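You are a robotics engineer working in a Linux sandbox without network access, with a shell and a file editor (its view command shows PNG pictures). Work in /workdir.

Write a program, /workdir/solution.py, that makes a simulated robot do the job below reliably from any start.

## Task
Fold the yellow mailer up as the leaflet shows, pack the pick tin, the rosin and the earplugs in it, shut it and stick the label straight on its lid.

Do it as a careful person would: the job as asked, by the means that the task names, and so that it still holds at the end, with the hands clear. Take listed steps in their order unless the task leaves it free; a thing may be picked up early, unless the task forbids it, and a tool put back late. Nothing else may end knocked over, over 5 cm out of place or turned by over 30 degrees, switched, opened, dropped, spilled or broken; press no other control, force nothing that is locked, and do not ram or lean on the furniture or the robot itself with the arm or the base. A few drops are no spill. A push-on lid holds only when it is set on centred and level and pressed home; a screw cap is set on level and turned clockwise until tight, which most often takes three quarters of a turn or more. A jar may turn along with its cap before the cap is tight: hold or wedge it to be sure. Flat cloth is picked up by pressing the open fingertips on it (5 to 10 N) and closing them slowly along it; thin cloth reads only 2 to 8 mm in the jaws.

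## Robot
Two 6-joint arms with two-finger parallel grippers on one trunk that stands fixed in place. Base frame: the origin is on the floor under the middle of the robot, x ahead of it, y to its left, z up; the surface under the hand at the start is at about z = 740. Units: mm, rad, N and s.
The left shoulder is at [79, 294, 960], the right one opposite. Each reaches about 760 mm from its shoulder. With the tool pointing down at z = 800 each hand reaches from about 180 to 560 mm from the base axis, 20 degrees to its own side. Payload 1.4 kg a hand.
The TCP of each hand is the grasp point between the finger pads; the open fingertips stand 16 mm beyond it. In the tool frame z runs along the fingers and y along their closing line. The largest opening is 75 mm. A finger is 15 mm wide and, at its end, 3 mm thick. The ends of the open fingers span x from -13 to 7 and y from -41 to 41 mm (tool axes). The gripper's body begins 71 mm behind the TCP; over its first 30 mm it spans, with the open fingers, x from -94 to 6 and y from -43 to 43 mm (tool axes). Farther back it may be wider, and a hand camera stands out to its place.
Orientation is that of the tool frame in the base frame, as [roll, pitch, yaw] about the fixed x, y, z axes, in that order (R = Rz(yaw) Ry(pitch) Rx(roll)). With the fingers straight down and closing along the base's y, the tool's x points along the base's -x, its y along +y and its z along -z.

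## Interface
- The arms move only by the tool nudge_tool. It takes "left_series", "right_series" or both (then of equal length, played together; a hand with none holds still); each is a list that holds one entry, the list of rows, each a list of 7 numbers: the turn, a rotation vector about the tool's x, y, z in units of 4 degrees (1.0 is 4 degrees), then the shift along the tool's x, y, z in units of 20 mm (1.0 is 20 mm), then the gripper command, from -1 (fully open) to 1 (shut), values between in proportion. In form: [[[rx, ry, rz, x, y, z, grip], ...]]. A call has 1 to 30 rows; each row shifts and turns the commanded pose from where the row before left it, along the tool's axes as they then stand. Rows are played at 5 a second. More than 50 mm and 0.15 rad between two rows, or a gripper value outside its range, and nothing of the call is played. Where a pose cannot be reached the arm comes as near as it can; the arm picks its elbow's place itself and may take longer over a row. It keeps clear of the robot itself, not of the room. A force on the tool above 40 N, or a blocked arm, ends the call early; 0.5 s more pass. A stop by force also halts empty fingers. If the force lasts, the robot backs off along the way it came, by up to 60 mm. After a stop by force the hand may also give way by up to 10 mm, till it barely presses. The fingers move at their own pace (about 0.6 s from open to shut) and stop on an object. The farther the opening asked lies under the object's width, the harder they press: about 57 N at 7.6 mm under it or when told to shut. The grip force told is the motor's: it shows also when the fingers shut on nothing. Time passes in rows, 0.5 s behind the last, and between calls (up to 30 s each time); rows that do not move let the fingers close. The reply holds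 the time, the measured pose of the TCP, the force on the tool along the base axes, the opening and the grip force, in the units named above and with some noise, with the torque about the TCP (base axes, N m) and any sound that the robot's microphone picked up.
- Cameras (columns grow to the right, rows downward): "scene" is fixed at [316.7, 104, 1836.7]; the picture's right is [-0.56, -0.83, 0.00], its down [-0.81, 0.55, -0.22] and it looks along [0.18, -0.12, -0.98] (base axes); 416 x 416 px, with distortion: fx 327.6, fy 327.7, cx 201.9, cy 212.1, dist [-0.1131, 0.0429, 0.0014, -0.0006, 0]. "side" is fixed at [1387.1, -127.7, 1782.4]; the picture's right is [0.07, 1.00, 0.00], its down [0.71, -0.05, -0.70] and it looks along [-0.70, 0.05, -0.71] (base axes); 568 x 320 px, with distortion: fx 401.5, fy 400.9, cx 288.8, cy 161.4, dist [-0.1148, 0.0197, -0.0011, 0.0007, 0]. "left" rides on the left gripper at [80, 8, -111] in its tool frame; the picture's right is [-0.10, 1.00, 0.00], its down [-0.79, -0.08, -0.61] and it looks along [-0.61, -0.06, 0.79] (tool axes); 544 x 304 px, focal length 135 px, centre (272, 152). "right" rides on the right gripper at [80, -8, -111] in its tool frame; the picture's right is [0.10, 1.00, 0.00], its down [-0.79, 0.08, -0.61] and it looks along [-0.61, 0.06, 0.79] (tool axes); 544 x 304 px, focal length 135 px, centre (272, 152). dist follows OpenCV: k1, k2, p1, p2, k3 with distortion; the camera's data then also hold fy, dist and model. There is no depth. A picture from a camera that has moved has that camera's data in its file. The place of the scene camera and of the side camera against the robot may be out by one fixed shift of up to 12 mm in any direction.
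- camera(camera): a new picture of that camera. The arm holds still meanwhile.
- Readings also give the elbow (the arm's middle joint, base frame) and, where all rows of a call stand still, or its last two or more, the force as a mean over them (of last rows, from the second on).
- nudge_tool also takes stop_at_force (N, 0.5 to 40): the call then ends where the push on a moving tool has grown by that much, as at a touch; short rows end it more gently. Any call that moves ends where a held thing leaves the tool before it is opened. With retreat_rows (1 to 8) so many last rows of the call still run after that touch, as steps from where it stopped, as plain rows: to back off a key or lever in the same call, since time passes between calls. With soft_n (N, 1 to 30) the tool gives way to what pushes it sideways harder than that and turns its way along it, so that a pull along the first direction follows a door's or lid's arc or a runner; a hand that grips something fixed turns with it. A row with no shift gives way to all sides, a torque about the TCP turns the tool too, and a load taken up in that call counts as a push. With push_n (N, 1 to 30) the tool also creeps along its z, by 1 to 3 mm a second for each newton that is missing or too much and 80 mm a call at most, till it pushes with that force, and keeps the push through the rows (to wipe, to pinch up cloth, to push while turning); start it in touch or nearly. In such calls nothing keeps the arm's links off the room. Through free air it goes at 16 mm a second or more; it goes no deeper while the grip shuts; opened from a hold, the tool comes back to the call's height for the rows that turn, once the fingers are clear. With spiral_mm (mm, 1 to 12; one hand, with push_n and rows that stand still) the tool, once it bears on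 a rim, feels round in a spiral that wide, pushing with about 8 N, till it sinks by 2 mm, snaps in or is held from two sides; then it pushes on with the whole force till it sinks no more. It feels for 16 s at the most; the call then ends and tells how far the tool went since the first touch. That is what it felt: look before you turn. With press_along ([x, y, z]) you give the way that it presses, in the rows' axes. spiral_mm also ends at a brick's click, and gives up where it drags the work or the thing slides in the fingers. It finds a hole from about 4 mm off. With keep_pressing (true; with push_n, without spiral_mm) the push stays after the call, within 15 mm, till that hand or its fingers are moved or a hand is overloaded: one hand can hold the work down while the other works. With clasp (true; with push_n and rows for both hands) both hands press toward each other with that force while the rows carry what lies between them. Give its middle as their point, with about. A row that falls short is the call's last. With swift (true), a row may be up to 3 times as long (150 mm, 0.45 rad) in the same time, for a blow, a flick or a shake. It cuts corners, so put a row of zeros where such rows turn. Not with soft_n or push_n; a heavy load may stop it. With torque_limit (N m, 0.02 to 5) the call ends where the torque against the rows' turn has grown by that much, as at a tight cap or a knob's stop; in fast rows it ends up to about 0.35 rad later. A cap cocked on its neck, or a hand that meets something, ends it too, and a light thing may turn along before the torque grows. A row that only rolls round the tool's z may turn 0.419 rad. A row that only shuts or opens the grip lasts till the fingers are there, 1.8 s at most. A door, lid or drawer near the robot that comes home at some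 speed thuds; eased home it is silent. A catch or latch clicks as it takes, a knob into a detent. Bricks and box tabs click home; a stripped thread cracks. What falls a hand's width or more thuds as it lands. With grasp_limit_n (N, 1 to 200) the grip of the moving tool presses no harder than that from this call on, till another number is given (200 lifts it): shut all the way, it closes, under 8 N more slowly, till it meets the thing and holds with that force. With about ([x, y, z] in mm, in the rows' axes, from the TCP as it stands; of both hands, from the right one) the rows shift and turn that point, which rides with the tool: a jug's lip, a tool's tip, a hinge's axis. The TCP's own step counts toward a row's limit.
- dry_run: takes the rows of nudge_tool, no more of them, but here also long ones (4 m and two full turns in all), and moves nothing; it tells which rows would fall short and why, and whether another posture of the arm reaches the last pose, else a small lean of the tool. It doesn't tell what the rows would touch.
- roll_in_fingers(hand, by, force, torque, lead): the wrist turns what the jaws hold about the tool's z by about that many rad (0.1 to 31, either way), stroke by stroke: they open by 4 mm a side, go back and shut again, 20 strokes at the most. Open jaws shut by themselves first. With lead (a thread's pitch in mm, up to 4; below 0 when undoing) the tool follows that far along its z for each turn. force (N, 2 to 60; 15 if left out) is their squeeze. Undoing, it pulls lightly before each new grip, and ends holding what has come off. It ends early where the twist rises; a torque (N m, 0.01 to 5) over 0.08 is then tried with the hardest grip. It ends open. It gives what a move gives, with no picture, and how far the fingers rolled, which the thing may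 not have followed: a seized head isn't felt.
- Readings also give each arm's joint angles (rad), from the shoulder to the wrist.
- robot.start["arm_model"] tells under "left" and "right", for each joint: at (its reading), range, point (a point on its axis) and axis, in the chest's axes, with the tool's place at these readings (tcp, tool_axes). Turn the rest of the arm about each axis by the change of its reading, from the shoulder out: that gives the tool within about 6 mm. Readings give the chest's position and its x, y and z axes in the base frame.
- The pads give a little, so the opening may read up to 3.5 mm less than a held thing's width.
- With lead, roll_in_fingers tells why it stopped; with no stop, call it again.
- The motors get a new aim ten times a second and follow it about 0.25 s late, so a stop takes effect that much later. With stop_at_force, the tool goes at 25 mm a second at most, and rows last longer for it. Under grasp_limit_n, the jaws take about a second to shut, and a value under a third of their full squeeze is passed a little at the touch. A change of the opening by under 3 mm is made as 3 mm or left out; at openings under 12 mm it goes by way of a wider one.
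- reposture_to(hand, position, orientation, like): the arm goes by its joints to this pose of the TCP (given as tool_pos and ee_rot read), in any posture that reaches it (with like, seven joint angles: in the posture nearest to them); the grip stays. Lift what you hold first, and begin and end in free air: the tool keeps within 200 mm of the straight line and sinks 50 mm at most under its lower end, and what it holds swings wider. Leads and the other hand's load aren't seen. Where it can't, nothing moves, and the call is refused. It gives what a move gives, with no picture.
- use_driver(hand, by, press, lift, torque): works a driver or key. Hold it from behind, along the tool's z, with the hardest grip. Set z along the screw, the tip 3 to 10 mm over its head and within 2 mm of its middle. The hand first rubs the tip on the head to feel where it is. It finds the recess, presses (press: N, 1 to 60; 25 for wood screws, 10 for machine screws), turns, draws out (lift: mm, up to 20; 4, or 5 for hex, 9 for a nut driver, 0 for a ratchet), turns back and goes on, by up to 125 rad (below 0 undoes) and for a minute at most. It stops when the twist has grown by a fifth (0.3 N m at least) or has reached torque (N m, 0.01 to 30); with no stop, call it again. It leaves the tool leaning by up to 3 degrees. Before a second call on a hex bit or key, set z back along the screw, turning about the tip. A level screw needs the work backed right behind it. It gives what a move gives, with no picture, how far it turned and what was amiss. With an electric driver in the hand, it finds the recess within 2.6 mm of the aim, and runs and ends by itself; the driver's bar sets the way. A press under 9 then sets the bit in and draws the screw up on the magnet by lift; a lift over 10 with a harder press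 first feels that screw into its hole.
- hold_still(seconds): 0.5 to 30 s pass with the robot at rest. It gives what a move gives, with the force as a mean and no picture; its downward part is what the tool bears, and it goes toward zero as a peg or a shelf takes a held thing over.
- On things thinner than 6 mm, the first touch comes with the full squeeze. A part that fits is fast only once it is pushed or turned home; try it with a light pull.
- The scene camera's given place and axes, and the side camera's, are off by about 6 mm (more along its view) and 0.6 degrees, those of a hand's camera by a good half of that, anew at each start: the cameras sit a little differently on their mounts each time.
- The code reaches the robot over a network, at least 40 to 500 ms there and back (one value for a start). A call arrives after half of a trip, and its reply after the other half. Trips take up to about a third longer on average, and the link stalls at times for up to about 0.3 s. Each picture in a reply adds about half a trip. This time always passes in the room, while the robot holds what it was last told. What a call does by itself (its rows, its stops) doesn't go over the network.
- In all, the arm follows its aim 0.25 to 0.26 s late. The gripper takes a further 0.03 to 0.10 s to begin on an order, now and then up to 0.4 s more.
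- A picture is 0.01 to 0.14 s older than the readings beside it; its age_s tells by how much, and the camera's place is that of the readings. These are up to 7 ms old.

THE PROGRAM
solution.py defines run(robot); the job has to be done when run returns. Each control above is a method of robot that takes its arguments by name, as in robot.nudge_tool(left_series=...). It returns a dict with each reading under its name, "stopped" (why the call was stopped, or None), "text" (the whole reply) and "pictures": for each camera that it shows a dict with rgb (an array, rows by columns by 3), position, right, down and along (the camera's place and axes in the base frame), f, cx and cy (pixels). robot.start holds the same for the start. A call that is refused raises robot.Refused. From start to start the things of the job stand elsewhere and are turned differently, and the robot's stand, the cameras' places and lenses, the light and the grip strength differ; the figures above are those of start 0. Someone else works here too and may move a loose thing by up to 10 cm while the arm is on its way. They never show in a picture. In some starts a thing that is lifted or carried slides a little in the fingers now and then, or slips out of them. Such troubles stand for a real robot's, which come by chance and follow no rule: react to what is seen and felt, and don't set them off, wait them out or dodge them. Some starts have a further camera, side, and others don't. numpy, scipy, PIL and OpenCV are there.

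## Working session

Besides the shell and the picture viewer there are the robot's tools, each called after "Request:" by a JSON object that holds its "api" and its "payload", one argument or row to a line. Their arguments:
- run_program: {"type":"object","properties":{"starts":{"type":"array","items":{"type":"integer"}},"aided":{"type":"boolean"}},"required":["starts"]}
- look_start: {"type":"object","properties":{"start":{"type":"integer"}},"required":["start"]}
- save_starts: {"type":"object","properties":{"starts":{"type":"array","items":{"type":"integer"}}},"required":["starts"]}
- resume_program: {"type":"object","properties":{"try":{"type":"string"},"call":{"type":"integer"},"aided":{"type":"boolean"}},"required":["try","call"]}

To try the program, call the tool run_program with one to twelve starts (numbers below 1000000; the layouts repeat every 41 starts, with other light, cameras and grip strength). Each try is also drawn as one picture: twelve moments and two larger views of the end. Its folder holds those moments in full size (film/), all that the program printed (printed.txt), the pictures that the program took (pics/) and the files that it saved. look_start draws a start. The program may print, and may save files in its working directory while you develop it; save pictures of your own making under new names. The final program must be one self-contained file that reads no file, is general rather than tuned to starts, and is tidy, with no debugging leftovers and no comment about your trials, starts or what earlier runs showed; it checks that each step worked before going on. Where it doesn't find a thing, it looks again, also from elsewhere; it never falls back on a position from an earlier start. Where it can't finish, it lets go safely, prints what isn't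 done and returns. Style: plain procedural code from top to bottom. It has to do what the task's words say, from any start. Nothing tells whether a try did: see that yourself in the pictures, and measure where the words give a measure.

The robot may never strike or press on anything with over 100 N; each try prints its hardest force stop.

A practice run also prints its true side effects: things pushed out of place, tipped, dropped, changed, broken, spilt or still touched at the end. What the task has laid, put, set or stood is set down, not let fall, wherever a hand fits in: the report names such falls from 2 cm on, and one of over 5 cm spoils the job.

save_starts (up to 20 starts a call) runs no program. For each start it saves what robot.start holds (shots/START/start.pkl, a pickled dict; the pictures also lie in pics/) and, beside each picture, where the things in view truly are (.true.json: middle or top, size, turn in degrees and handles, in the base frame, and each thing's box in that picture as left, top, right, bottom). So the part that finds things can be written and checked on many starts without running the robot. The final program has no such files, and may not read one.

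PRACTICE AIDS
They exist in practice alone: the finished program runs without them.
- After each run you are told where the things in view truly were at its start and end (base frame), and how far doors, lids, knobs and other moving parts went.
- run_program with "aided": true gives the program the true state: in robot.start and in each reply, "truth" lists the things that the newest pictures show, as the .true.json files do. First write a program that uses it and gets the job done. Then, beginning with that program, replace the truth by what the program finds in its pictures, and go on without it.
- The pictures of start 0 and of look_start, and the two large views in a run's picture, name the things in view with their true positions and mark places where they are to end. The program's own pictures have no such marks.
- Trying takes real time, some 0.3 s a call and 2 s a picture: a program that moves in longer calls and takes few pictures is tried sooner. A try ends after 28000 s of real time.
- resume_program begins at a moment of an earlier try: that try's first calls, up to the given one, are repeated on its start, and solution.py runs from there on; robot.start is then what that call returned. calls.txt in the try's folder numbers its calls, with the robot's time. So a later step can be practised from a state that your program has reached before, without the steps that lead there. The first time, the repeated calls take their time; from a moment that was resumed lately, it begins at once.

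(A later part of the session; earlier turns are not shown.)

```bash
cd /workdir; cat src/20_vision.py
```

```text
# ---------------------------------------------------------------- the mailer
# Its frame: origin on the table under the middle of the bottom, x toward the lid, y to the left.

CARD = 3.0
DEPTH, WIDTH, HEIGHT = 59.0, 103.4, 74.0    # from the middle to the bottom's creases; height of a wall
LID = 115.6                                 # from the lid's crease to that of the tuck flap

Panel = namedtuple('Panel', 'parent crease outward outline')


def cut_blank():
    """The panels of the flat blank, each after the one that it hangs on."""
    def mirrored(half):
        return half + [(x, -y) for x, y in reversed(half)]

    panels = {
        'bottom': Panel(None, None, None, mirrored([(-DEPTH, WIDTH), (DEPTH, WIDTH)])),
        'front': Panel('bottom', (-DEPTH, 0), (-1, 0), mirrored([(-132.5, 11), (-132.5, 100), (-DEPTH, 100)])),
        'back': Panel('bottom', (DEPTH, 0), (1, 0), mirrored([(DEPTH, 100), (132.7, 100)])),
        'lid': Panel('back', (132.7, 0), (1, 0), mirrored([(132.7, 92), (248.3, 92)])),
        'tuck': Panel('lid', (248.3, 0), (1, 0), mirrored([(248.3, 87), (296, 87), (310, 81), (315, 68)]))}
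    ear = [(62, 100), (62, 151), (66, 155), (115, 155), (128.5, 131), (131, 100)]
    wing = [(137, 92), (139.5, 108), (149, 125), (165, 142), (184, 156), (219, 156), (241, 92)]
    for hand, side in SIDE.items():
        for name, parent, outline in (
                ('front ear', 'front', [(-x, y) for x, y in ear]), ('back ear', 'back', ear), ('wing', 'lid', wing),
                ('outer', 'bottom', [(-60, WIDTH), (-60, 177.4), (60, 177.4), (60, WIDTH)]),
                ('rim', hand + ' outer', [(-58, 177.4), (-58, 184.1), (58, 184.1), (58, 177.4)]),
                ('inner', hand + ' rim', [(-56, 184.1), (-53.5, 257), (53.5, 257), (56, 184.1)])):
            outline = [(x, side * y) for x, y in outline]
            panels[f'{hand} {name}'] = Panel(parent, (0, outline[0][1]), (0, side), outline)
    return panels


PANELS = cut_blank()
CREASES = list(PANELS)[1:]


def flat_mailer(x, y, yaw):
    return {'x': x, 'y': y, 'yaw': yaw, **dict.fromkeys(CREASES, 0.0)}


def unfold(mailer):
    """For each panel, the turn and shift that take its place in the blank to its place in the room."""
    frames = {'bottom': (rot_z(mailer['yaw']), vec(mailer['x'], mailer['y'], TABLE + CARD / 2))}
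    for name in CREASES:
        panel = PANELS[name]
        rot, shift = frames[panel.parent]
        bend = turn((panel.outward[1], -panel.outward[0], 0), np.radians(mailer[name]))
        pivot = vec(*panel.crease, 0)
        frames[name] = rot @ bend, shift + rot @ (pivot - bend @ pivot)
    return frames


def on_panel(name, x, y, z=0, mailer=None):
    """The place in the room of a point of the blank; z is its height over the card's middle."""
    rot, shift = unfold(mailer or S.mailer)[name]
    return shift + rot @ (x, y, z)


def edge_samples():
    """Points along the panels' edges: panel number, place in the blank, direction out of the panel."""
    numbers, points, normals = [], [], []
    for number, panel in enumerate(PANELS.values()):
        corners = np.array(panel.outline, float)
        for start, end in zip(corners, np.roll(corners, -1, axis=0)):
            length = np.linalg.norm(end - start)
            normal = vec(end[1] - start[1], start[0] - end[0]) / length
            normal *= np.sign(normal @ (start - corners.mean(axis=0)))
            count = int(length / 6) if length > 12 and abs(start[0] + 132.5) + abs(length - 22) > 1 else 0
            for share in (np.arange(count) + 0.5) / max(count, 1):
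                numbers.append(number)
                points.append([*(start + share * (end - start)), 0])
                normals.append([*normal, 0])
    return np.array(numbers), np.array(points), np.array(normals)


EDGE_PANEL, EDGE_POINT, EDGE_NORMAL = edge_samples()


def placed(mailer, numbers, points):
    rots, shifts = map(np.array, zip(*unfold(mailer).values()))
    return np.einsum('nij,nj->ni', rots[numbers], points) + shifts[numbers]


def card_hits(mailer, origin, targets):
    """For rays from origin through the targets, the share of the way at which each panel is met."""
    hits = np.full((len(PANELS), len(targets)), np.inf)
    for number, (name, (rot, shift)) in enumerate(unfold(mailer).items()):
        start, way = (origin - shift) @ rot, (targets - origin) @ rot
        share = -start[2] / np.where(np.abs(way[:, 2]) < 1e-9, 1e-9, way[:, 2])
        corners = np.array(PANELS[name].outline, float)
        sides = np.roll(corners, -1, axis=0) - corners
        offsets = (start[:2] + share[:, None] * way[:, :2])[:, None] - corners
        cross = sides[:, 0] * offsets[..., 1] - sides[:, 1] * offsets[..., 0]
        inside = ((cross >= 0).all(axis=1) | (cross <= 0).all(axis=1)) & (share > 0)
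        hits[number, inside] = share[inside]
    return hits


# ---------------------------------------------------------------- pictures

def develop(camera, picture):
    """A picture with its camera's data, maps of brightness and yellow, and votes for card (1) or against (-1)."""
    view = SimpleNamespace(camera=camera, rgb=picture['rgb'].astype(np.float32), lens=picture.get('dist'),
                           focus=vec(picture['f'], picture.get('fy', picture['f'])),
                           centre=vec(picture['cx'], picture['cy']))
    axes = np.array([picture['right'], picture['down'], picture['along']]).T
    view.place, view.axes = np.array(picture['position']), Rotation.from_matrix(axes).as_matrix()
    if camera in HANDS:
        tcp, rot = read_pose(camera)
        view.joints, view.seat = read_joints(camera), (rot.T @ (view.place - tcp), rot.T @ view.axes)
        view.place, view.axes = camera_pose(view, S.arm[camera].offset, S.arm[camera].mount)
    red, green, blue = np.moveaxis(view.rgb, 2, 0)
    view.bright, view.chroma = (red + green) / 2, (red + green) / 2 - blue
    view.yellow = (view.chroma > 0.5 * view.bright + 5) & (green > 0.55 * red) & (green < 1.1 * red)
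    view.free = ~behind_arms(view) | view.yellow
    view.votes = np.where(view.yellow, 1, -1.0 * view.free * np.clip(view.bright / 60, 0.3, 1))
    return view


def behind_arms(view):
    """The pixels in which an arm may be."""
    mask = np.zeros(view.bright.shape, np.uint8)
    for hand in HANDS:
        centres, radii = balls_at(hand, read_joints(hand) + S.arm[hand].offset)
        for centre, radius in zip(centres[0], radii + 3):
            sight = centre - view.place
            if sight @ view.axes[:, 2] > radius + 10:
                across = radius * unit(np.cross(sight, view.axes[:, 1] + 0.01))
                ring = [centre + turn(unit(sight), angle) @ across for angle in np.arange(0, 6.2, 0.7)]
                cv2.fillConvexPoly(mask, project(view, np.array(ring)).astype(np.int32), 1)
    return mask > 0


def camera_pose(view, offset, mount):
    tcp, rot, _ = forward(view.camera, view.joints + offset)
    return tcp + rot @ (view.seat[0] + mount[:3]), rot @ from_vector(mount[3:]) @ view.seat[1]


def snap(camera):
    return develop(camera, S.robot.camera(camera=camera)['pictures'][camera])


def project(view, points, pose=None):
    place, axes = pose or (view.place, view.axes)
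    local = (points - place) @ axes
    flat = local[..., :2] / np.maximum(local[..., 2:], 1e-3)
    if view.lens is not None:
        square = np.minimum((flat ** 2).sum(axis=-1, keepdims=True), 1.5)
        flat = flat * (1 + view.lens[0] * square + view.lens[1] * square ** 2)
    return (flat * view.focus + view.centre).clip(-5000, 5000)


def sample(image, pixels):
    return map_coordinates(image, [pixels[..., 1], pixels[..., 0]], output=np.float32, order=1, cval=np.nan)


def peak(strength, steps, reach):
    """For each line of samples, where its strongest edge lies, and how strong it is."""
    best = (strength / (1 + (steps / reach) ** 2)).argmax(axis=1)
    weight = strength ** 2 * (np.abs(np.arange(len(steps)) - best[:, None]) <= 2)
    return (weight * steps).sum(axis=1) / (weight.sum(axis=1) + 1e-9), strength[np.arange(len(best)), best]


def least_squares(residual, start, spread, scale, rounds=4):
    """Robust fit of parameters that are known to lie near zero by about spread; also gives their doubt."""
    values = start
    for _ in range(rounds):
        miss = residual(values)
        slope = np.array([residual(values + step) - miss for step in np.diag(spread * 1e-3)]).T * 1e3
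        weight = 1 / (1 + (miss / scale) ** 2) / scale ** 2
        normal = slope.T @ (slope * weight[:, None]) + np.eye(len(values))
        values = values - spread * np.linalg.solve(normal, slope.T @ (weight * miss) + values / spread)
    return values, spread * np.sqrt(np.diag(np.linalg.inv(normal)))


def outline_in(view, mailer, pose=None):
    """The mailer's visible edge points: their numbers, places in the blank, pixels, outward directions
    in the picture, and whether more card lies behind them."""
    place, axes = pose or (view.place, view.axes)
    middle = placed(mailer, EDGE_PANEL, EDGE_POINT)
    out, up = (placed(mailer, EDGE_PANEL, EDGE_POINT + way) - middle for way in (EDGE_NORMAL, UP))
    along = np.cross(out, up)
    across = unit(np.cross(along, middle - place))
    across *= np.sign((across * out).sum(axis=1))[:, None]
    lift = np.sign(((place - middle) * up).sum(axis=1))[:, None] * CARD / 2
    points = middle + up * lift
    pixels = project(view, points, pose)
    tangent = unit(project(view, points + along, pose) - pixels)
    normal = project(view, points + across, pose) - pixels
    normal = unit(normal - tangent * (normal * tangent).sum(axis=1)[:, None])
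    distance = np.linalg.norm(points - place, axis=1)
    hidden = (card_hits(mailer, place, points) < 1 - 6 / distance).any(axis=0)
    beyond = card_hits(mailer, place, points + across * (2 + distance[:, None] / 100))
    rots, shifts = (np.array(part)[beyond.argmin(axis=0)] for part in zip(*unfold(mailer).values()))
    backed = np.isfinite(beyond.min(axis=0))
    joined = backed & (np.abs(((points - shifts) * rots[:, :, 2]).sum(axis=1)) < 10)
    keep = ~hidden & ~joined & ((points - place) @ axes[:, 2] > 20) & (sample(view.free, pixels) > 0.5)
    return EDGE_PANEL[keep], (EDGE_POINT + UP * lift)[keep], pixels[keep], normal[keep], backed[keep]


def match_outline(view, mailer, reach, pose=None):
    """Find the mailer's edges within reach pixels of where they are expected: the silhouette by the end of
    the yellow and, from near by, edges in front of more card by the change of shade."""
    numbers, points, pixels, normals, backed = outline_in(view, mailer, pose)
    steps = np.arange(-reach - 2, reach + 3.1, 0.5)
    lines = pixels[:, None] + normals[:, None] * steps[:, None]
    chroma, bright = sample(view.chroma, lines), sample(view.bright, lines)
    yellow = sample(view.yellow, lines) > 0.5
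    border = yellow[:, :-10] & ~yellow[:, 10:] & (sample(view.free, lines) > 0.5)[:, 7:-3]
    fall = np.nan_to_num(chroma[:, 3:-7] - chroma[:, 5:-5]).clip(0)
    shade = np.nan_to_num(np.abs(bright[:, 3:-7] - bright[:, 5:-5])) * (reach < 5)
    shift, strength = peak(np.where(backed[:, None], shade * (yellow[:, :-10] & yellow[:, 10:]), fall * border),
                           steps[4:-6], reach)
    good = strength > 8
    return numbers[good], points[good], (pixels + normals * shift[:, None])[good], normals[good]


def fit_camera(view, mailer):
    """Where the camera must be for its picture to show this mailer; None if it does not."""
    def moved(change):
        return view.place + change[:3], from_vector(change[3:]) @ view.axes

    def residual(change):
        return ((project(view, points, moved(change)) - pixels) * normals).sum(axis=1)

    change = np.zeros(6)
    for reach in (20, 12, 7, 4, 2.5):
        numbers, points, pixels, normals = match_outline(view, mailer, reach, moved(change))
        if len(points) < 50:
            return None
        points = placed(mailer, numbers, points)
        change, _ = least_squares(residual, change, vec(30, 30, 30, 0.1, 0.1, 0.1), reach / 4)
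    return moved(change) if np.median(np.abs(residual(change))) < 0.6 else None


def top_view(view, image, height, step):
    """An image laid out on the plane at this height: rows along x from 0, columns along y from -700."""
    x, y = np.meshgrid(np.arange(0, 900, step), np.arange(-700, 700, step), indexing='ij')
    return sample(image, project(view, np.dstack([x, y, np.full(x.shape, height)])))


def best_place(votes, step, outlines, yaws, border):
    """Where in a top view a shape has most votes for it and most against in the border around it.
    outlines gives its polygons for a yaw. Gives the score, up to 1, and x, y and yaw."""
    best = (-1, 0, 0, 0)
    for yaw in yaws:
        polygons = outlines(yaw)
        half = int((max(np.abs(polygon).max() for polygon in polygons) + border) / step) + 2
        shape = np.zeros((2 * half + 1, 2 * half + 1), np.float32)
        for polygon in polygons:
            cv2.fillPoly(shape, [np.round(polygon[:, 1::-1] / step + half).astype(np.int32)], 1)
        pattern = 2 * shape - cv2.dilate(shape, np.ones((2 * border // step + 1,) * 2))
        padded = cv2.copyMakeBorder(votes.astype(np.float32), half, half, half, half, cv2.BORDER_CONSTANT)
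        _, score, _, (column, row) = cv2.minMaxLoc(cv2.matchTemplate(padded, pattern, cv2.TM_CCORR))
        best = max(best, (score / np.abs(pattern).sum(), row * step, column * step - 700, yaw))
    return best


def find_blank(views):
    """The rough place of the flat blank, and how well it fits there."""
    def outlines(yaw):
        return [np.array(panel.outline) @ rot_z(yaw)[:2, :2].T for panel in PANELS.values()]

    votes = sum(np.nan_to_num(top_view(view, view.votes, TABLE, 5)) for view in views)
    score, *place = best_place(np.sign(votes), 5, outlines, range(-180, 180, 3), 25)
    return score, flat_mailer(*place)


def fit_arms(views, mailer):
    """Find the joints' zero errors and the cameras' seats from views of the flat blank.
    Gives the blank's place and the share of the views that agree."""
    def residual(values):
        shift, misses = vec(*values[24:26], 0), []
        for view, (place, axes) in seen:
            own = values[:12] if view.camera == 'left' else values[12:24]
            model, facing = camera_pose(view, own[:6], own[6:])
            place, axes = middle + shift + rot_z(values[26]) @ (place - middle), rot_z(values[26]) @ axes
            misses += [place - model + 170 * (axes - facing)[:, 2], 250 * to_vector(axes @ facing.T)]
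        return np.concatenate(misses)

    middle = vec(mailer['x'], mailer['y'], 0)
    seen = [(view, pose) for view in views if (pose := fit_camera(view, mailer))]
    if min(sum(view.camera == hand for view, _ in seen) for hand in HANDS) < 4:
        return mailer, 0
    own = [0.02, 0.015, 0.015, 0.03, 0.03, 0.03, 2, 2, 2, 0.007, 0.007, 0.007]
    values, spread = np.zeros(27), vec(*own, *own, 30, 30, 5)
    for scale in (20, 5, 1.5):
        values, _ = least_squares(residual, values, spread, scale, rounds=2)
    for hand, own in zip(HANDS, (values[:12], values[12:24])):
        S.arm[hand].goal = S.arm[hand].goal + own[:6] - S.arm[hand].offset
        S.arm[hand].offset, S.arm[hand].mount = own[:6], own[6:]
    agree = np.mean(np.abs(residual(values)).reshape(-1, 6).max(axis=1) < 6)
    return flat_mailer(*(vec(mailer['x'], mailer['y'], mailer['yaw']) + values[24:])), agree


def search_place(views, mailer):
    """The mailer moved to where its silhouette has most yellow inside and least outside."""
    start = best = vec(mailer['x'], mailer['y'], mailer['yaw'])
    for step, count in ((20, 6), (6, 3)):
        mailer = {**mailer, **dict(zip(('x', 'y', 'yaw'), best))}
        shifts, turns = np.arange(-count, count + 1) * step, np.arange(-count, count + 1) * step / 4
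        places = best + np.array(list(itertools.product(shifts, shifts, turns)))
        scores = -np.linalg.norm((places - start) * (1, 1, 3), axis=1) / 3000
        for view in views:
            numbers, points, _, normals, backed = (part[::3] for part in outline_in(view, mailer))
            local = placed({**mailer, 'x': 0, 'y': 0, 'yaw': 0}, numbers, points)
            points = np.tile([local @ rot_z(best[2] + angle).T for angle in turns], (len(shifts) ** 2, 1, 1))
            pixels = project(view, points + (places * (1, 1, 0))[:, None])
            votes = np.pad(cv2.GaussianBlur(view.votes, (0, 0), step / 5), 1)
            for side in (-1, 1):
                at = (pixels + side * step / 3 * normals + 1.5).astype(int).clip(0, np.array(votes.shape[::-1]) - 1)
                scores += votes[at[..., 1], at[..., 0]] @ np.where(backed, 0.5, -side) / 400
        best = places[scores.argmax()]
    return {**mailer, **dict(zip(('x', 'y', 'yaw'), best))}


def misfits(view, states):
    """For each state of the mailer, how many pixels do not fit it: yellow ones beside the card, others
    on it, and ones of another shade than the rest of their panel. Only where the states differ is looked."""
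    points = np.array([placed(state, EDGE_PANEL, EDGE_POINT) for state in states])
    moving = np.ptp(points, axis=0).max(axis=1) > 1
    region = np.zeros(view.bright.shape, np.uint8)
    cv2.fillConvexPoly(region, cv2.convexHull(project(view, points[:, moving]).reshape(-1, 2).astype(np.int32)), 1)
    rows, columns = np.nonzero(cv2.dilate(region, np.ones((9, 9))) & view.free & (view.bright > 30))
    stride = len(rows) // 1200 + 1
    rows, columns = rows[::stride], columns[::stride]
    rays = np.column_stack([(np.column_stack([columns, rows]) - view.centre) / view.focus, np.ones(len(rows))])
    yellow, shade, counts = view.yellow[rows, columns], np.log(view.bright[rows, columns]), []
    for state in states:
        hits = card_hits(state, view.place, view.place + rays @ view.axes.T)
        panels = np.where(np.isfinite(hits.min(axis=0)), hits.argmin(axis=0), -1)
        counts.append(np.sum((panels >= 0) != yellow, dtype=float))
        for panel in np.unique(panels[yellow & (panels >= 0)]):
            own = shade[yellow & (panels == panel)]
            counts[-1] += (np.abs(own - np.median(own)) / 0.3).clip(0, 1).sum()
    return stride * np.array(counts)


def bent(mailer, name, angle):
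    """The mailer with a crease at this angle. An inner wall shares a sharp bend with its rim."""
    if name.endswith('inner'):
        rim = 0.69 * max(0, angle - 50)
        return {**mailer, name: angle - rim, name.replace('inner', 'rim'): rim}
    return {**mailer, name: angle}


def search_creases(views, mailer, names):
    """The mailer with these creases at the angles that fit the views best."""
    for name in names:
        states = [bent(mailer, name, angle) for angle in range(0, 181 if name.endswith('inner') else 111, 6)]
        if name.endswith('outer'):
            states = [bent(state, name.replace('outer', 'inner'), angle)
                      for state in states[:17:2] for angle in range(0, 181, 20)]
        costs = sum(misfits(view, [mailer] + states) for view in views)
        mailer = states[costs[1:].argmin()] if costs[1:].min() < costs[0] - 20 else mailer
    return mailer


def refine(views, mailer, creases):
    """Fit the mailer's place and these creases to the edges in the views; each camera may be a little askew."""
    def changed(values):
        return {**mailer, **{name: mailer[name] + value for name, value in zip(names, values)}}

    def poses(values):
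        askew = values[len(names):].reshape(-1, 3)
        return [(view.place, from_vector(vector) @ view.axes) for view, vector in zip(views, askew)]

    def residual(values):
        return np.concatenate([
            ((project(view, placed(changed(values), numbers, points), pose) - pixels) * normals).sum(axis=1)
            for view, pose, (numbers, points, pixels, normals) in zip(views, poses(values), matches)])

    names = ['x', 'y', 'yaw', *creases]
    spread = vec(8, 8, 3, *[4] * len(creases), *[0.001] * 3 * len(views))
    values = np.zeros(len(spread))
    for reach in (8, 4, 2.5):
        matches = [match_outline(view, changed(values), reach, pose) for view, pose in zip(views, poses(values))]
        values, _ = least_squares(residual, values, spread, max(1, reach / 3), rounds=2)
    return changed(values)


def agreement(views, mailer):
    """The share of the mailer's silhouette that is seen where it should be."""
    seen = expected = 0
    for view in views:
        _, _, pixels, normals, backed = outline_in(view, mailer)
        inside, outside = (sample(view.votes, pixels + side * 3 * normals) for side in (-1, 1))
        seen, expected = seen + np.sum(~backed & (inside > 0) & (outside <= 0)), expected + np.sum(~backed)
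    return seen / (expected + 20)


def track(views, mailer, changed):
    """The mailer as the views show it. changed names the creases that may be far from what is expected."""
    mailer = refine(views, search_place(views, mailer), ())
    for _ in range(3):
        before, mailer = mailer, search_creases(views, mailer, changed)
        if mailer is before:
            break
        mailer = refine(views, search_place(views, mailer), ())
    loose = [name for name in (*changed, 'front', 'back') if mailer[name] > 10] + ['lid'] * int(mailer['back'] > 30)
    return refine(views, mailer, list(dict.fromkeys(loose)))
```

```bash
cd /workdir; cat src/25_paths.py src/30_survey.py src/35_things.py src/38_observe.py
```

```text
# ---------------------------------------------------------------- ways through free air

FINGER = [(0, 2, 10, 6), (-8, 3, -2, 9), (-2, 5, -18, 9), (-20, 4, -14, 9), (-34, 6, -28, 10), (-6, 9, -38, 13),
          (-50, 9, -42, 12), (-28, 12, -52, 15), (-2, 13, -58, 14), (-68, 12, -56, 14), (-88, 13, -62, 13)]
RAIL = [(x, y, -82, 16) for x in (-82, -56, -32, -6) for y in (-37, -12, 12, 37)]
MOTORS = [(-44, 0, -112, 34), (-44, 0, -140, 34), (-44, 0, -168, 34)]
CAMERA = [(82, 0, -112, 22), (52, 0, -120, 12), (28, 0, -122, 12), (2, 0, -122, 14)]


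def arm_balls(hand):
    """Balls that fill an arm's shape: for each joint, the centres and radii of those that it carries."""
    arm = S.arm[hand]
    shoulder, elbow, wrist, hinge = arm.points[1:5]
    knee = wrist + 0.97 * turn(arm.axes[3], 0.24) @ (elbow - wrist)
    fingers = [(x, side * (y + arm.opening / 2), z, radius) for x, y, z, radius in FINGER for side in (1, -1)]
    balls = np.array(fingers + RAIL + MOTORS + CAMERA + arm.load, float)
    return {1: (np.linspace(shoulder, elbow, 7), np.full(7, 44)), 2: (np.linspace(knee, wrist, 8), np.full(8, 38)),
            3: (np.array([hinge + 30 * arm.axes[4], (wrist + hinge) / 2]), np.full(2, 38)),
            5: (arm.tcp + balls[:, :3] @ arm.rot.T, balls[:, 3])}


def balls_at(hand, postures):
    """The balls' centres for each of these postures, and their radii."""
    arm, balls = S.arm[hand], arm_balls(hand)
    rot, shift, centres = np.eye(3)[None], np.zeros((1, 3)), []
    for joint, angles in enumerate((np.atleast_2d(postures) - arm.at).T):
        pivot = rot @ arm.points[joint] + shift
        rot = rot @ Rotation.from_rotvec(np.outer(angles, arm.axes[joint])).as_matrix()
        shift = pivot - rot @ arm.points[joint]
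        if joint in balls:
            centres.append(balls[joint][0] @ rot.transpose(0, 2, 1) + shift[:, None])
    return np.concatenate(centres, axis=1), np.concatenate([radii for _, radii in balls.values()])


def card_distance(points, mailer, skip=()):
    """How far the points are from the mailer; 80 stands for more."""
    distance = np.full(points.shape[:-1], 80.0)
    for name, (rot, shift) in unfold(mailer).items():
        local, corners = (points - shift) @ rot, np.array(PANELS[name].outline, float)
        near = np.linalg.norm(local - local.clip((*corners.min(axis=0), 0), (*corners.max(axis=0), 0)), axis=-1) < 80
        if name not in skip and near.any():
            sides, offsets = np.roll(corners, -1, axis=0) - corners, local[near][:, None, :2] - corners
            cross = sides[:, 0] * offsets[..., 1] - sides[:, 1] * offsets[..., 0]
            shares = ((offsets * sides).sum(axis=-1) / (sides ** 2).sum(axis=-1)).clip(0, 1)
            beside = np.linalg.norm(offsets - shares[..., None] * sides, axis=-1).min(axis=1)
            beside[(cross >= 0).all(axis=1) | (cross <= 0).all(axis=1)] = 0
            distance[near] = np.minimum(distance[near], np.hypot(beside, local[near][:, 2]) - CARD / 2)
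    return distance


def box_distance(points, box):
    local = (points - box.middle) @ rot_z(box.yaw)
    return np.linalg.norm((np.abs(local) - np.array(box.size) / 2).clip(0), axis=-1)


def room(hand, postures, skip=()):
    """For each posture, how far the arm keeps from all around it that is not named in skip."""
    centres, radii = balls_at(hand, postures)
    others, sizes = balls_at(OTHER[hand], S.arm[OTHER[hand]].goal)
    gaps = [(cdist(centres.reshape(-1, 3), others[0]) - sizes).min(axis=1).reshape(centres.shape[:2]),
            card_distance(centres, S.mailer, skip), centres[..., 2] - TABLE + 100 * ('table' in skip)]
    gaps += [box_distance(centres, box) for name, box in S.things.items() if name not in skip]
    return (np.min(gaps, axis=0) - radii).min(axis=1)


def stations(start, end, step):
    return np.linspace(start, end, int(np.linalg.norm((end - start) * vec(1.3, 1, 1, 1, 1, 1)) / step) + 2)


def route(hand, end):
    """The postures of a short way to the end that keeps clear of everything."""
    arm, chance = S.arm[hand], np.random.default_rng(1)
    ends = np.array([arm.goal, end])
    tight, places = room(hand, ends), balls_at(hand, ends)[0]

    def is_clear(postures, margin):
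        away = np.linalg.norm(balls_at(hand, postures)[0][:, None] - places, axis=-1).mean(axis=-1)
        return room(hand, postures) > np.minimum(margin, (tight - 2 + away * margin / 150).min(axis=1))

    if is_clear(stations(*ends, 0.04), 25).all():
        return [end]
    nodes = [*ends, joints_for(hand, home(hand))]
    for posture in ends:
        tcp, rot, _ = forward(hand, posture)
        for back, up, out in itertools.product((0, 50, 110), (0, 50, 120), (0, 100)):
            point = tcp + rot @ TIP - back * rot[:, 2] + (0, SIDE[hand] * out, up)
            nodes.append(joints_for(hand, Way(point, rot), posture))
    nodes = np.array([node for node in nodes if node is not None])
    for margin in (25, 18, 12, 6):
        blend = chance.random((50, 1))
        more = blend * chance.choice(nodes, 50) + (1 - blend) * chance.choice(nodes, 50) + chance.normal(0, 0.2, (50, 6))
        usable = np.vstack([nodes[2:], more.clip(*joint_range(hand))])
        usable = np.vstack([ends, usable[is_clear(usable, margin)]])
        lengths, tried = cdist(usable, usable) + 0.3, set()
        for _ in range(400):
            before, path = dijkstra(lengths, indices=1, return_predecessors=True)[1], [0]
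            while before[path[-1]] >= 0:
                path.append(before[path[-1]])
            if path[-1] != 1:
                break
            legs = [leg for leg in zip(path, path[1:]) if leg not in tried]
            if not legs:
                return usable[path[1:]]
            leg = min(legs, key=min)
            tried.add(leg)
            if not is_clear(stations(*usable[list(leg)], 0.04), margin).all():
                lengths[leg] = lengths[leg[::-1]] = 0
    raise Mishap(f'the {hand} hand finds no free way')


def travel(hand, way, jaws=None, rest=0):
    """Go round all that is in the way; the jaws take their opening on the way."""
    arm, end = S.arm[hand], joints_for(hand, way)
    if end is None:
        raise Mishap(f'the {hand} hand cannot reach {np.round(way.point)}')
    if jaws is not None:
        arm.opening = jaws
    aims = []
    for posture in route(hand, end):
        aims += aims[-1:] + [aim_for(hand, q, np.zeros(3), TIP) for q in stations(arm.goal, posture, 0.12)[1:]]
    play({hand: aims}, rest)


# ---------------------------------------------------------------- getting one's bearings

def hand_tool(hand, yaw=0, tilt=0, roll=0, spin=0):
    """The orientation for the left hand, or its mirror image for the right."""
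    side = SIDE[hand]
    return tool(side * yaw, tilt, side * roll, side * spin)


def home(hand):
    return Way(vec(260, SIDE[hand] * 330, 960), hand_tool(hand, 0, 10))


def looking_at(target, rot, distance):
    return Way(np.array(target, float), rot, tip=EYE + distance * GAZE)


def look(hand, way, jaws=None):
    (travel if hasattr(S, 'mailer') else swing)(hand, way, jaws=jaws, rest=1)
    return snap(hand)


def survey():
    """Find the blank and learn from it how far each arm is from where it reads."""
    for attempt in range(4):
        play({hand: plan_swing(hand, [home(hand)]) for hand in HANDS})
        views = [snap('scene')] * (attempt > 0)
        for hand in HANDS:
            views.append(look(hand, Way(vec(330, SIDE[hand] * (170 - 30 * attempt), 960), hand_tool(hand, -25))))
            swing(hand, home(hand))
        score, mailer = find_blank(views)
        if score < 0.45:
            continue
        target, views = on_panel('bottom', 30, 0, mailer=mailer), []
        for hand in HANDS:
            for *angles, aside in ((-30, 0, 0, 0, 0), (-20, 10, 0, 70, 0), (-20, 15, -30, 90, 60), (0, 10, -45, 0, -40),
                                   (-40, 30, 0, -30, 0), (-30, 10, 0, -80, 0), (-30, -15, 0, 0, 100)):
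                rot = hand_tool(hand, *angles)
                distance = (TABLE + 95 - target[2] + (rot @ (EYE - TIP))[2]) / -(rot @ GAZE)[2]
                for nearer in (0, 50, 100, 150):
                    way = looking_at(target + (0, SIDE[hand] * (aside + nearer), 0), rot, min(distance, 330))
                    way = way._replace(point=way.point + UP * max(0, distance - 330) * -(rot @ GAZE)[2])
                    if joints_for(hand, way, slack=1) is not None:
                        views.append(look(hand, way))
                        break
            swing(hand, home(hand))
        mailer, agree = fit_arms(views, mailer)
        if agree > 0.85:
            S.mailer = mailer
            return
    raise GiveUp('the flat mailer was not found')


# ---------------------------------------------------------------- the things to pack and the label

ITEMS = {'rosin': (72, 44, 16), 'earplugs': (74, 46, 17), 'pick tin': (95, 57, 16)}
LABEL, FEEDER = (90, 64, 0), (124, 124, 76)
LABEL_HEIGHT = 75


def table_colour(view):
    x, y = np.meshgrid(np.arange(300, 600, 15), np.arange(-450, 450, 15))
    pixels = project(view, np.dstack([x, y, np.full(x.shape, TABLE)]))
    colours = np.dstack([sample(plane, pixels) for plane in np.moveaxis(view.rgb, 2, 0)]).reshape(-1, 3)
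    grey = colours[colours.min(axis=1) > np.maximum(40, 0.65 * colours.max(axis=1))]
    return np.median(grey, axis=0) if len(grey) > 20 else vec(120, 115, 110)


def tint(view, name):
    """How much each pixel speaks for a thing's colour (1) or against it (-1). The label is bright on a dark feeder."""
    red, green, blue = np.moveaxis(view.rgb / table_colour(view), 2, 0)
    if name == 'label':
        return ((np.minimum(green, blue) - 0.8) / 0.3).clip(-1, 2.5)
    own, rest = {'pick tin': (red, green + np.abs(green - blue)), 'earplugs': (green, np.maximum(red, blue)),
                 'rosin': (blue, np.maximum(red, green))}[name]
    return ((own - rest) / (own + 0.2) / 0.1 - 1).clip(-1, 1)


def corners_of(box):
    """The corners of a box's top."""
    signs = np.array([(1, 1, 1), (-1, 1, 1), (-1, -1, 1), (1, -1, 1)])
    return box.middle + signs * box.size / 2 @ rot_z(box.yaw).T


def fit_box(view, colour, box):
    """Fit a box's silhouette to the edges of its colour. Gives the fit and, for each of its four sides,
    the share of it that agrees."""
    def moved(change):
        return Box(box.middle + (*change[:2], 0), box.yaw + change[2], box.size)

    def edge_pixels(change, onward=0.0):
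        corners, shares = corners_of(moved(change)), np.linspace(0.22, 0.78, 10)[:, None, None] + onward
        sides = np.roll(corners, -1, axis=0) - corners
        shown = (np.cross(sides, UP) * (view.place - corners)).sum(axis=1) > 0
        return project(view, (corners + shares * sides - np.outer(shown, UP) * box.size[2]).reshape(-1, 3))

    def residual(change):
        return (((edge_pixels(change) - pixels) * normals).sum(axis=1) + change[3]) * (strength > 0.4)

    change = np.zeros(4)
    for reach in (6, 4, 2.5, 2):
        pixels, steps = edge_pixels(change), np.arange(-reach - 1.5, reach + 1.6, 0.5)
        normals = unit(edge_pixels(change, 0.01) - pixels)[:, ::-1] * (1, -1)
        normals *= np.sign(((pixels - pixels.mean(axis=0)) * normals).sum(axis=1))[:, None]
        amount = sample(colour, pixels[:, None] + normals[:, None] * (steps[:, None] + change[3]))
        shift, strength = peak(np.nan_to_num(amount[:, :-4] - amount[:, 4:]).clip(0), steps[2:-2], reach)
        pixels = pixels + normals * (shift[:, None] + change[3])
        change, _ = least_squares(residual, change, vec(10, 10, 10, 0.5), reach / 3, rounds=2)
    return moved(change), ((strength > 0.4) & (np.abs(residual(change)) < 1.2)).reshape(-1, 4).mean(axis=0)


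def find_thing(view, name, near, within):
    """Seek a thing within so far of a place on what it lies on. Gives its box, or None, and whether that is exact."""
    def outlines(yaw):
        return [corners_of(Box(np.zeros(3), yaw, size))]

    size, colour = LABEL if name == 'label' else ITEMS[name], tint(view, name)
    height = near[2] + size[2]
    counts = top_view(view, colour * ((view.bright > 45) | (colour > 0) | (name == 'label')), height, 3)
    votes = cv2.morphologyEx(np.nan_to_num(counts).clip(-1, 1), cv2.MORPH_CLOSE, np.ones((6, 6)))
    rows, columns = np.indices(votes.shape)
    votes[np.hypot(3 * rows - near[0], 3 * columns - 700 - near[1]) > within + 60] = 0
    score, x, y, yaw = best_place(votes, 3, outlines, range(-90, 90, 6), 12)
    box, agree = fit_box(view, colour, Box(vec(x, y, height - size[2] / 2), yaw, size))
    return box._replace(yaw=wrap(box.yaw, 180)) if score > 0.5 else None, score > 0.58 and np.sort(agree)[1] > 0.65


# ---------------------------------------------------------------- looking at the work

LOOKOUTS = (0, 215, 160, -10, 20), (-60, 240, 190, -25, 5), (20, 260, 200, -15, 10)   # x, y, z, yaw, tilt


def lookout(hand, number=0):
    x, y, z, *angles = LOOKOUTS[number]
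    return Way(vec(np.clip(S.mailer['x'], 345, 430) + x, S.mailer['y'] + SIDE[hand] * y, TABLE + z), hand_tool(hand, *angles))


def observe(*changed):
    """Look at the mailer with both hands; changed names the creases that may be far from what is expected.
    As long as the views do not bear out what is made of them, look from elsewhere too."""
    S.views, best = [], (0, None)
    for number in range(len(LOOKOUTS)):
        for hand in HANDS:
            attempt('looking', lambda: travel(hand, lookout(hand, number), None if S.arm[hand].load else OPEN, rest=1))
        S.views += [snap(hand) for hand in HANDS]
        snap('scene')
        doubted = [name for name in CREASES if S.mailer[name] > 10 and not name.endswith('rim')] * (number > 0)
        mailer = track(S.views, S.mailer, list(dict.fromkeys([*changed, *doubted])))
        best = max(best, (agreement(S.views, mailer), mailer), key=lambda pair: pair[0])
        if best[0] > 0.6:
            break
    if best[0] < 0.4:
        raise GiveUp('the mailer is not to be seen as it should be')
    S.mailer = best[1]


def seek(name, places, floor=TABLE):
    """Find a thing, looking down from one of these places after the other and then from right above it."""
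    def look_down(x, y, within):
        above = np.clip(x, 230, 520)
        rot = hand_tool(hand, 0, np.clip((above - 400) / 6, -15, 20))
        view = look(hand, Way(vec(above, y, floor), rot, tip=TIP + (15, 0, 110)), OPEN)
        return find_thing(view, name, vec(x, y, floor), within)

    hand = 'right' if name == 'label' else 'left'
    for place in places:
        with contextlib.suppress(Mishap):
            box, exact = look_down(*place, 220)
            if box and (not exact or np.hypot(*(box.middle[:2] - place)) > 50):
                box, exact = look_down(*box.middle[:2], 60)
            if exact:
                return box
    raise GiveUp(f'the {name} was not found')


def seek_item(name):
    known = [S.things.pop(name).middle[:2]] if name in S.things else []
    S.things[name] = seek(name, known + [(380, 290), (260, 320), (520, 300), (400, 430), (400, 170), (560, 160)])
    return S.things[name]


def seek_label():
    known = [S.label.middle[:2]] if hasattr(S, 'label') else []
    S.label = seek('label', known + [(380, -420), (380, -300), (330, -520), (480, -450)], TABLE + LABEL_HEIGHT)
    middle = S.label.middle + rot_z(S.label.yaw) @ (38, 0, -LABEL_HEIGHT / 2)
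    S.things.update(feeder=Box(middle, S.label.yaw, FEEDER), label=S.label)
```

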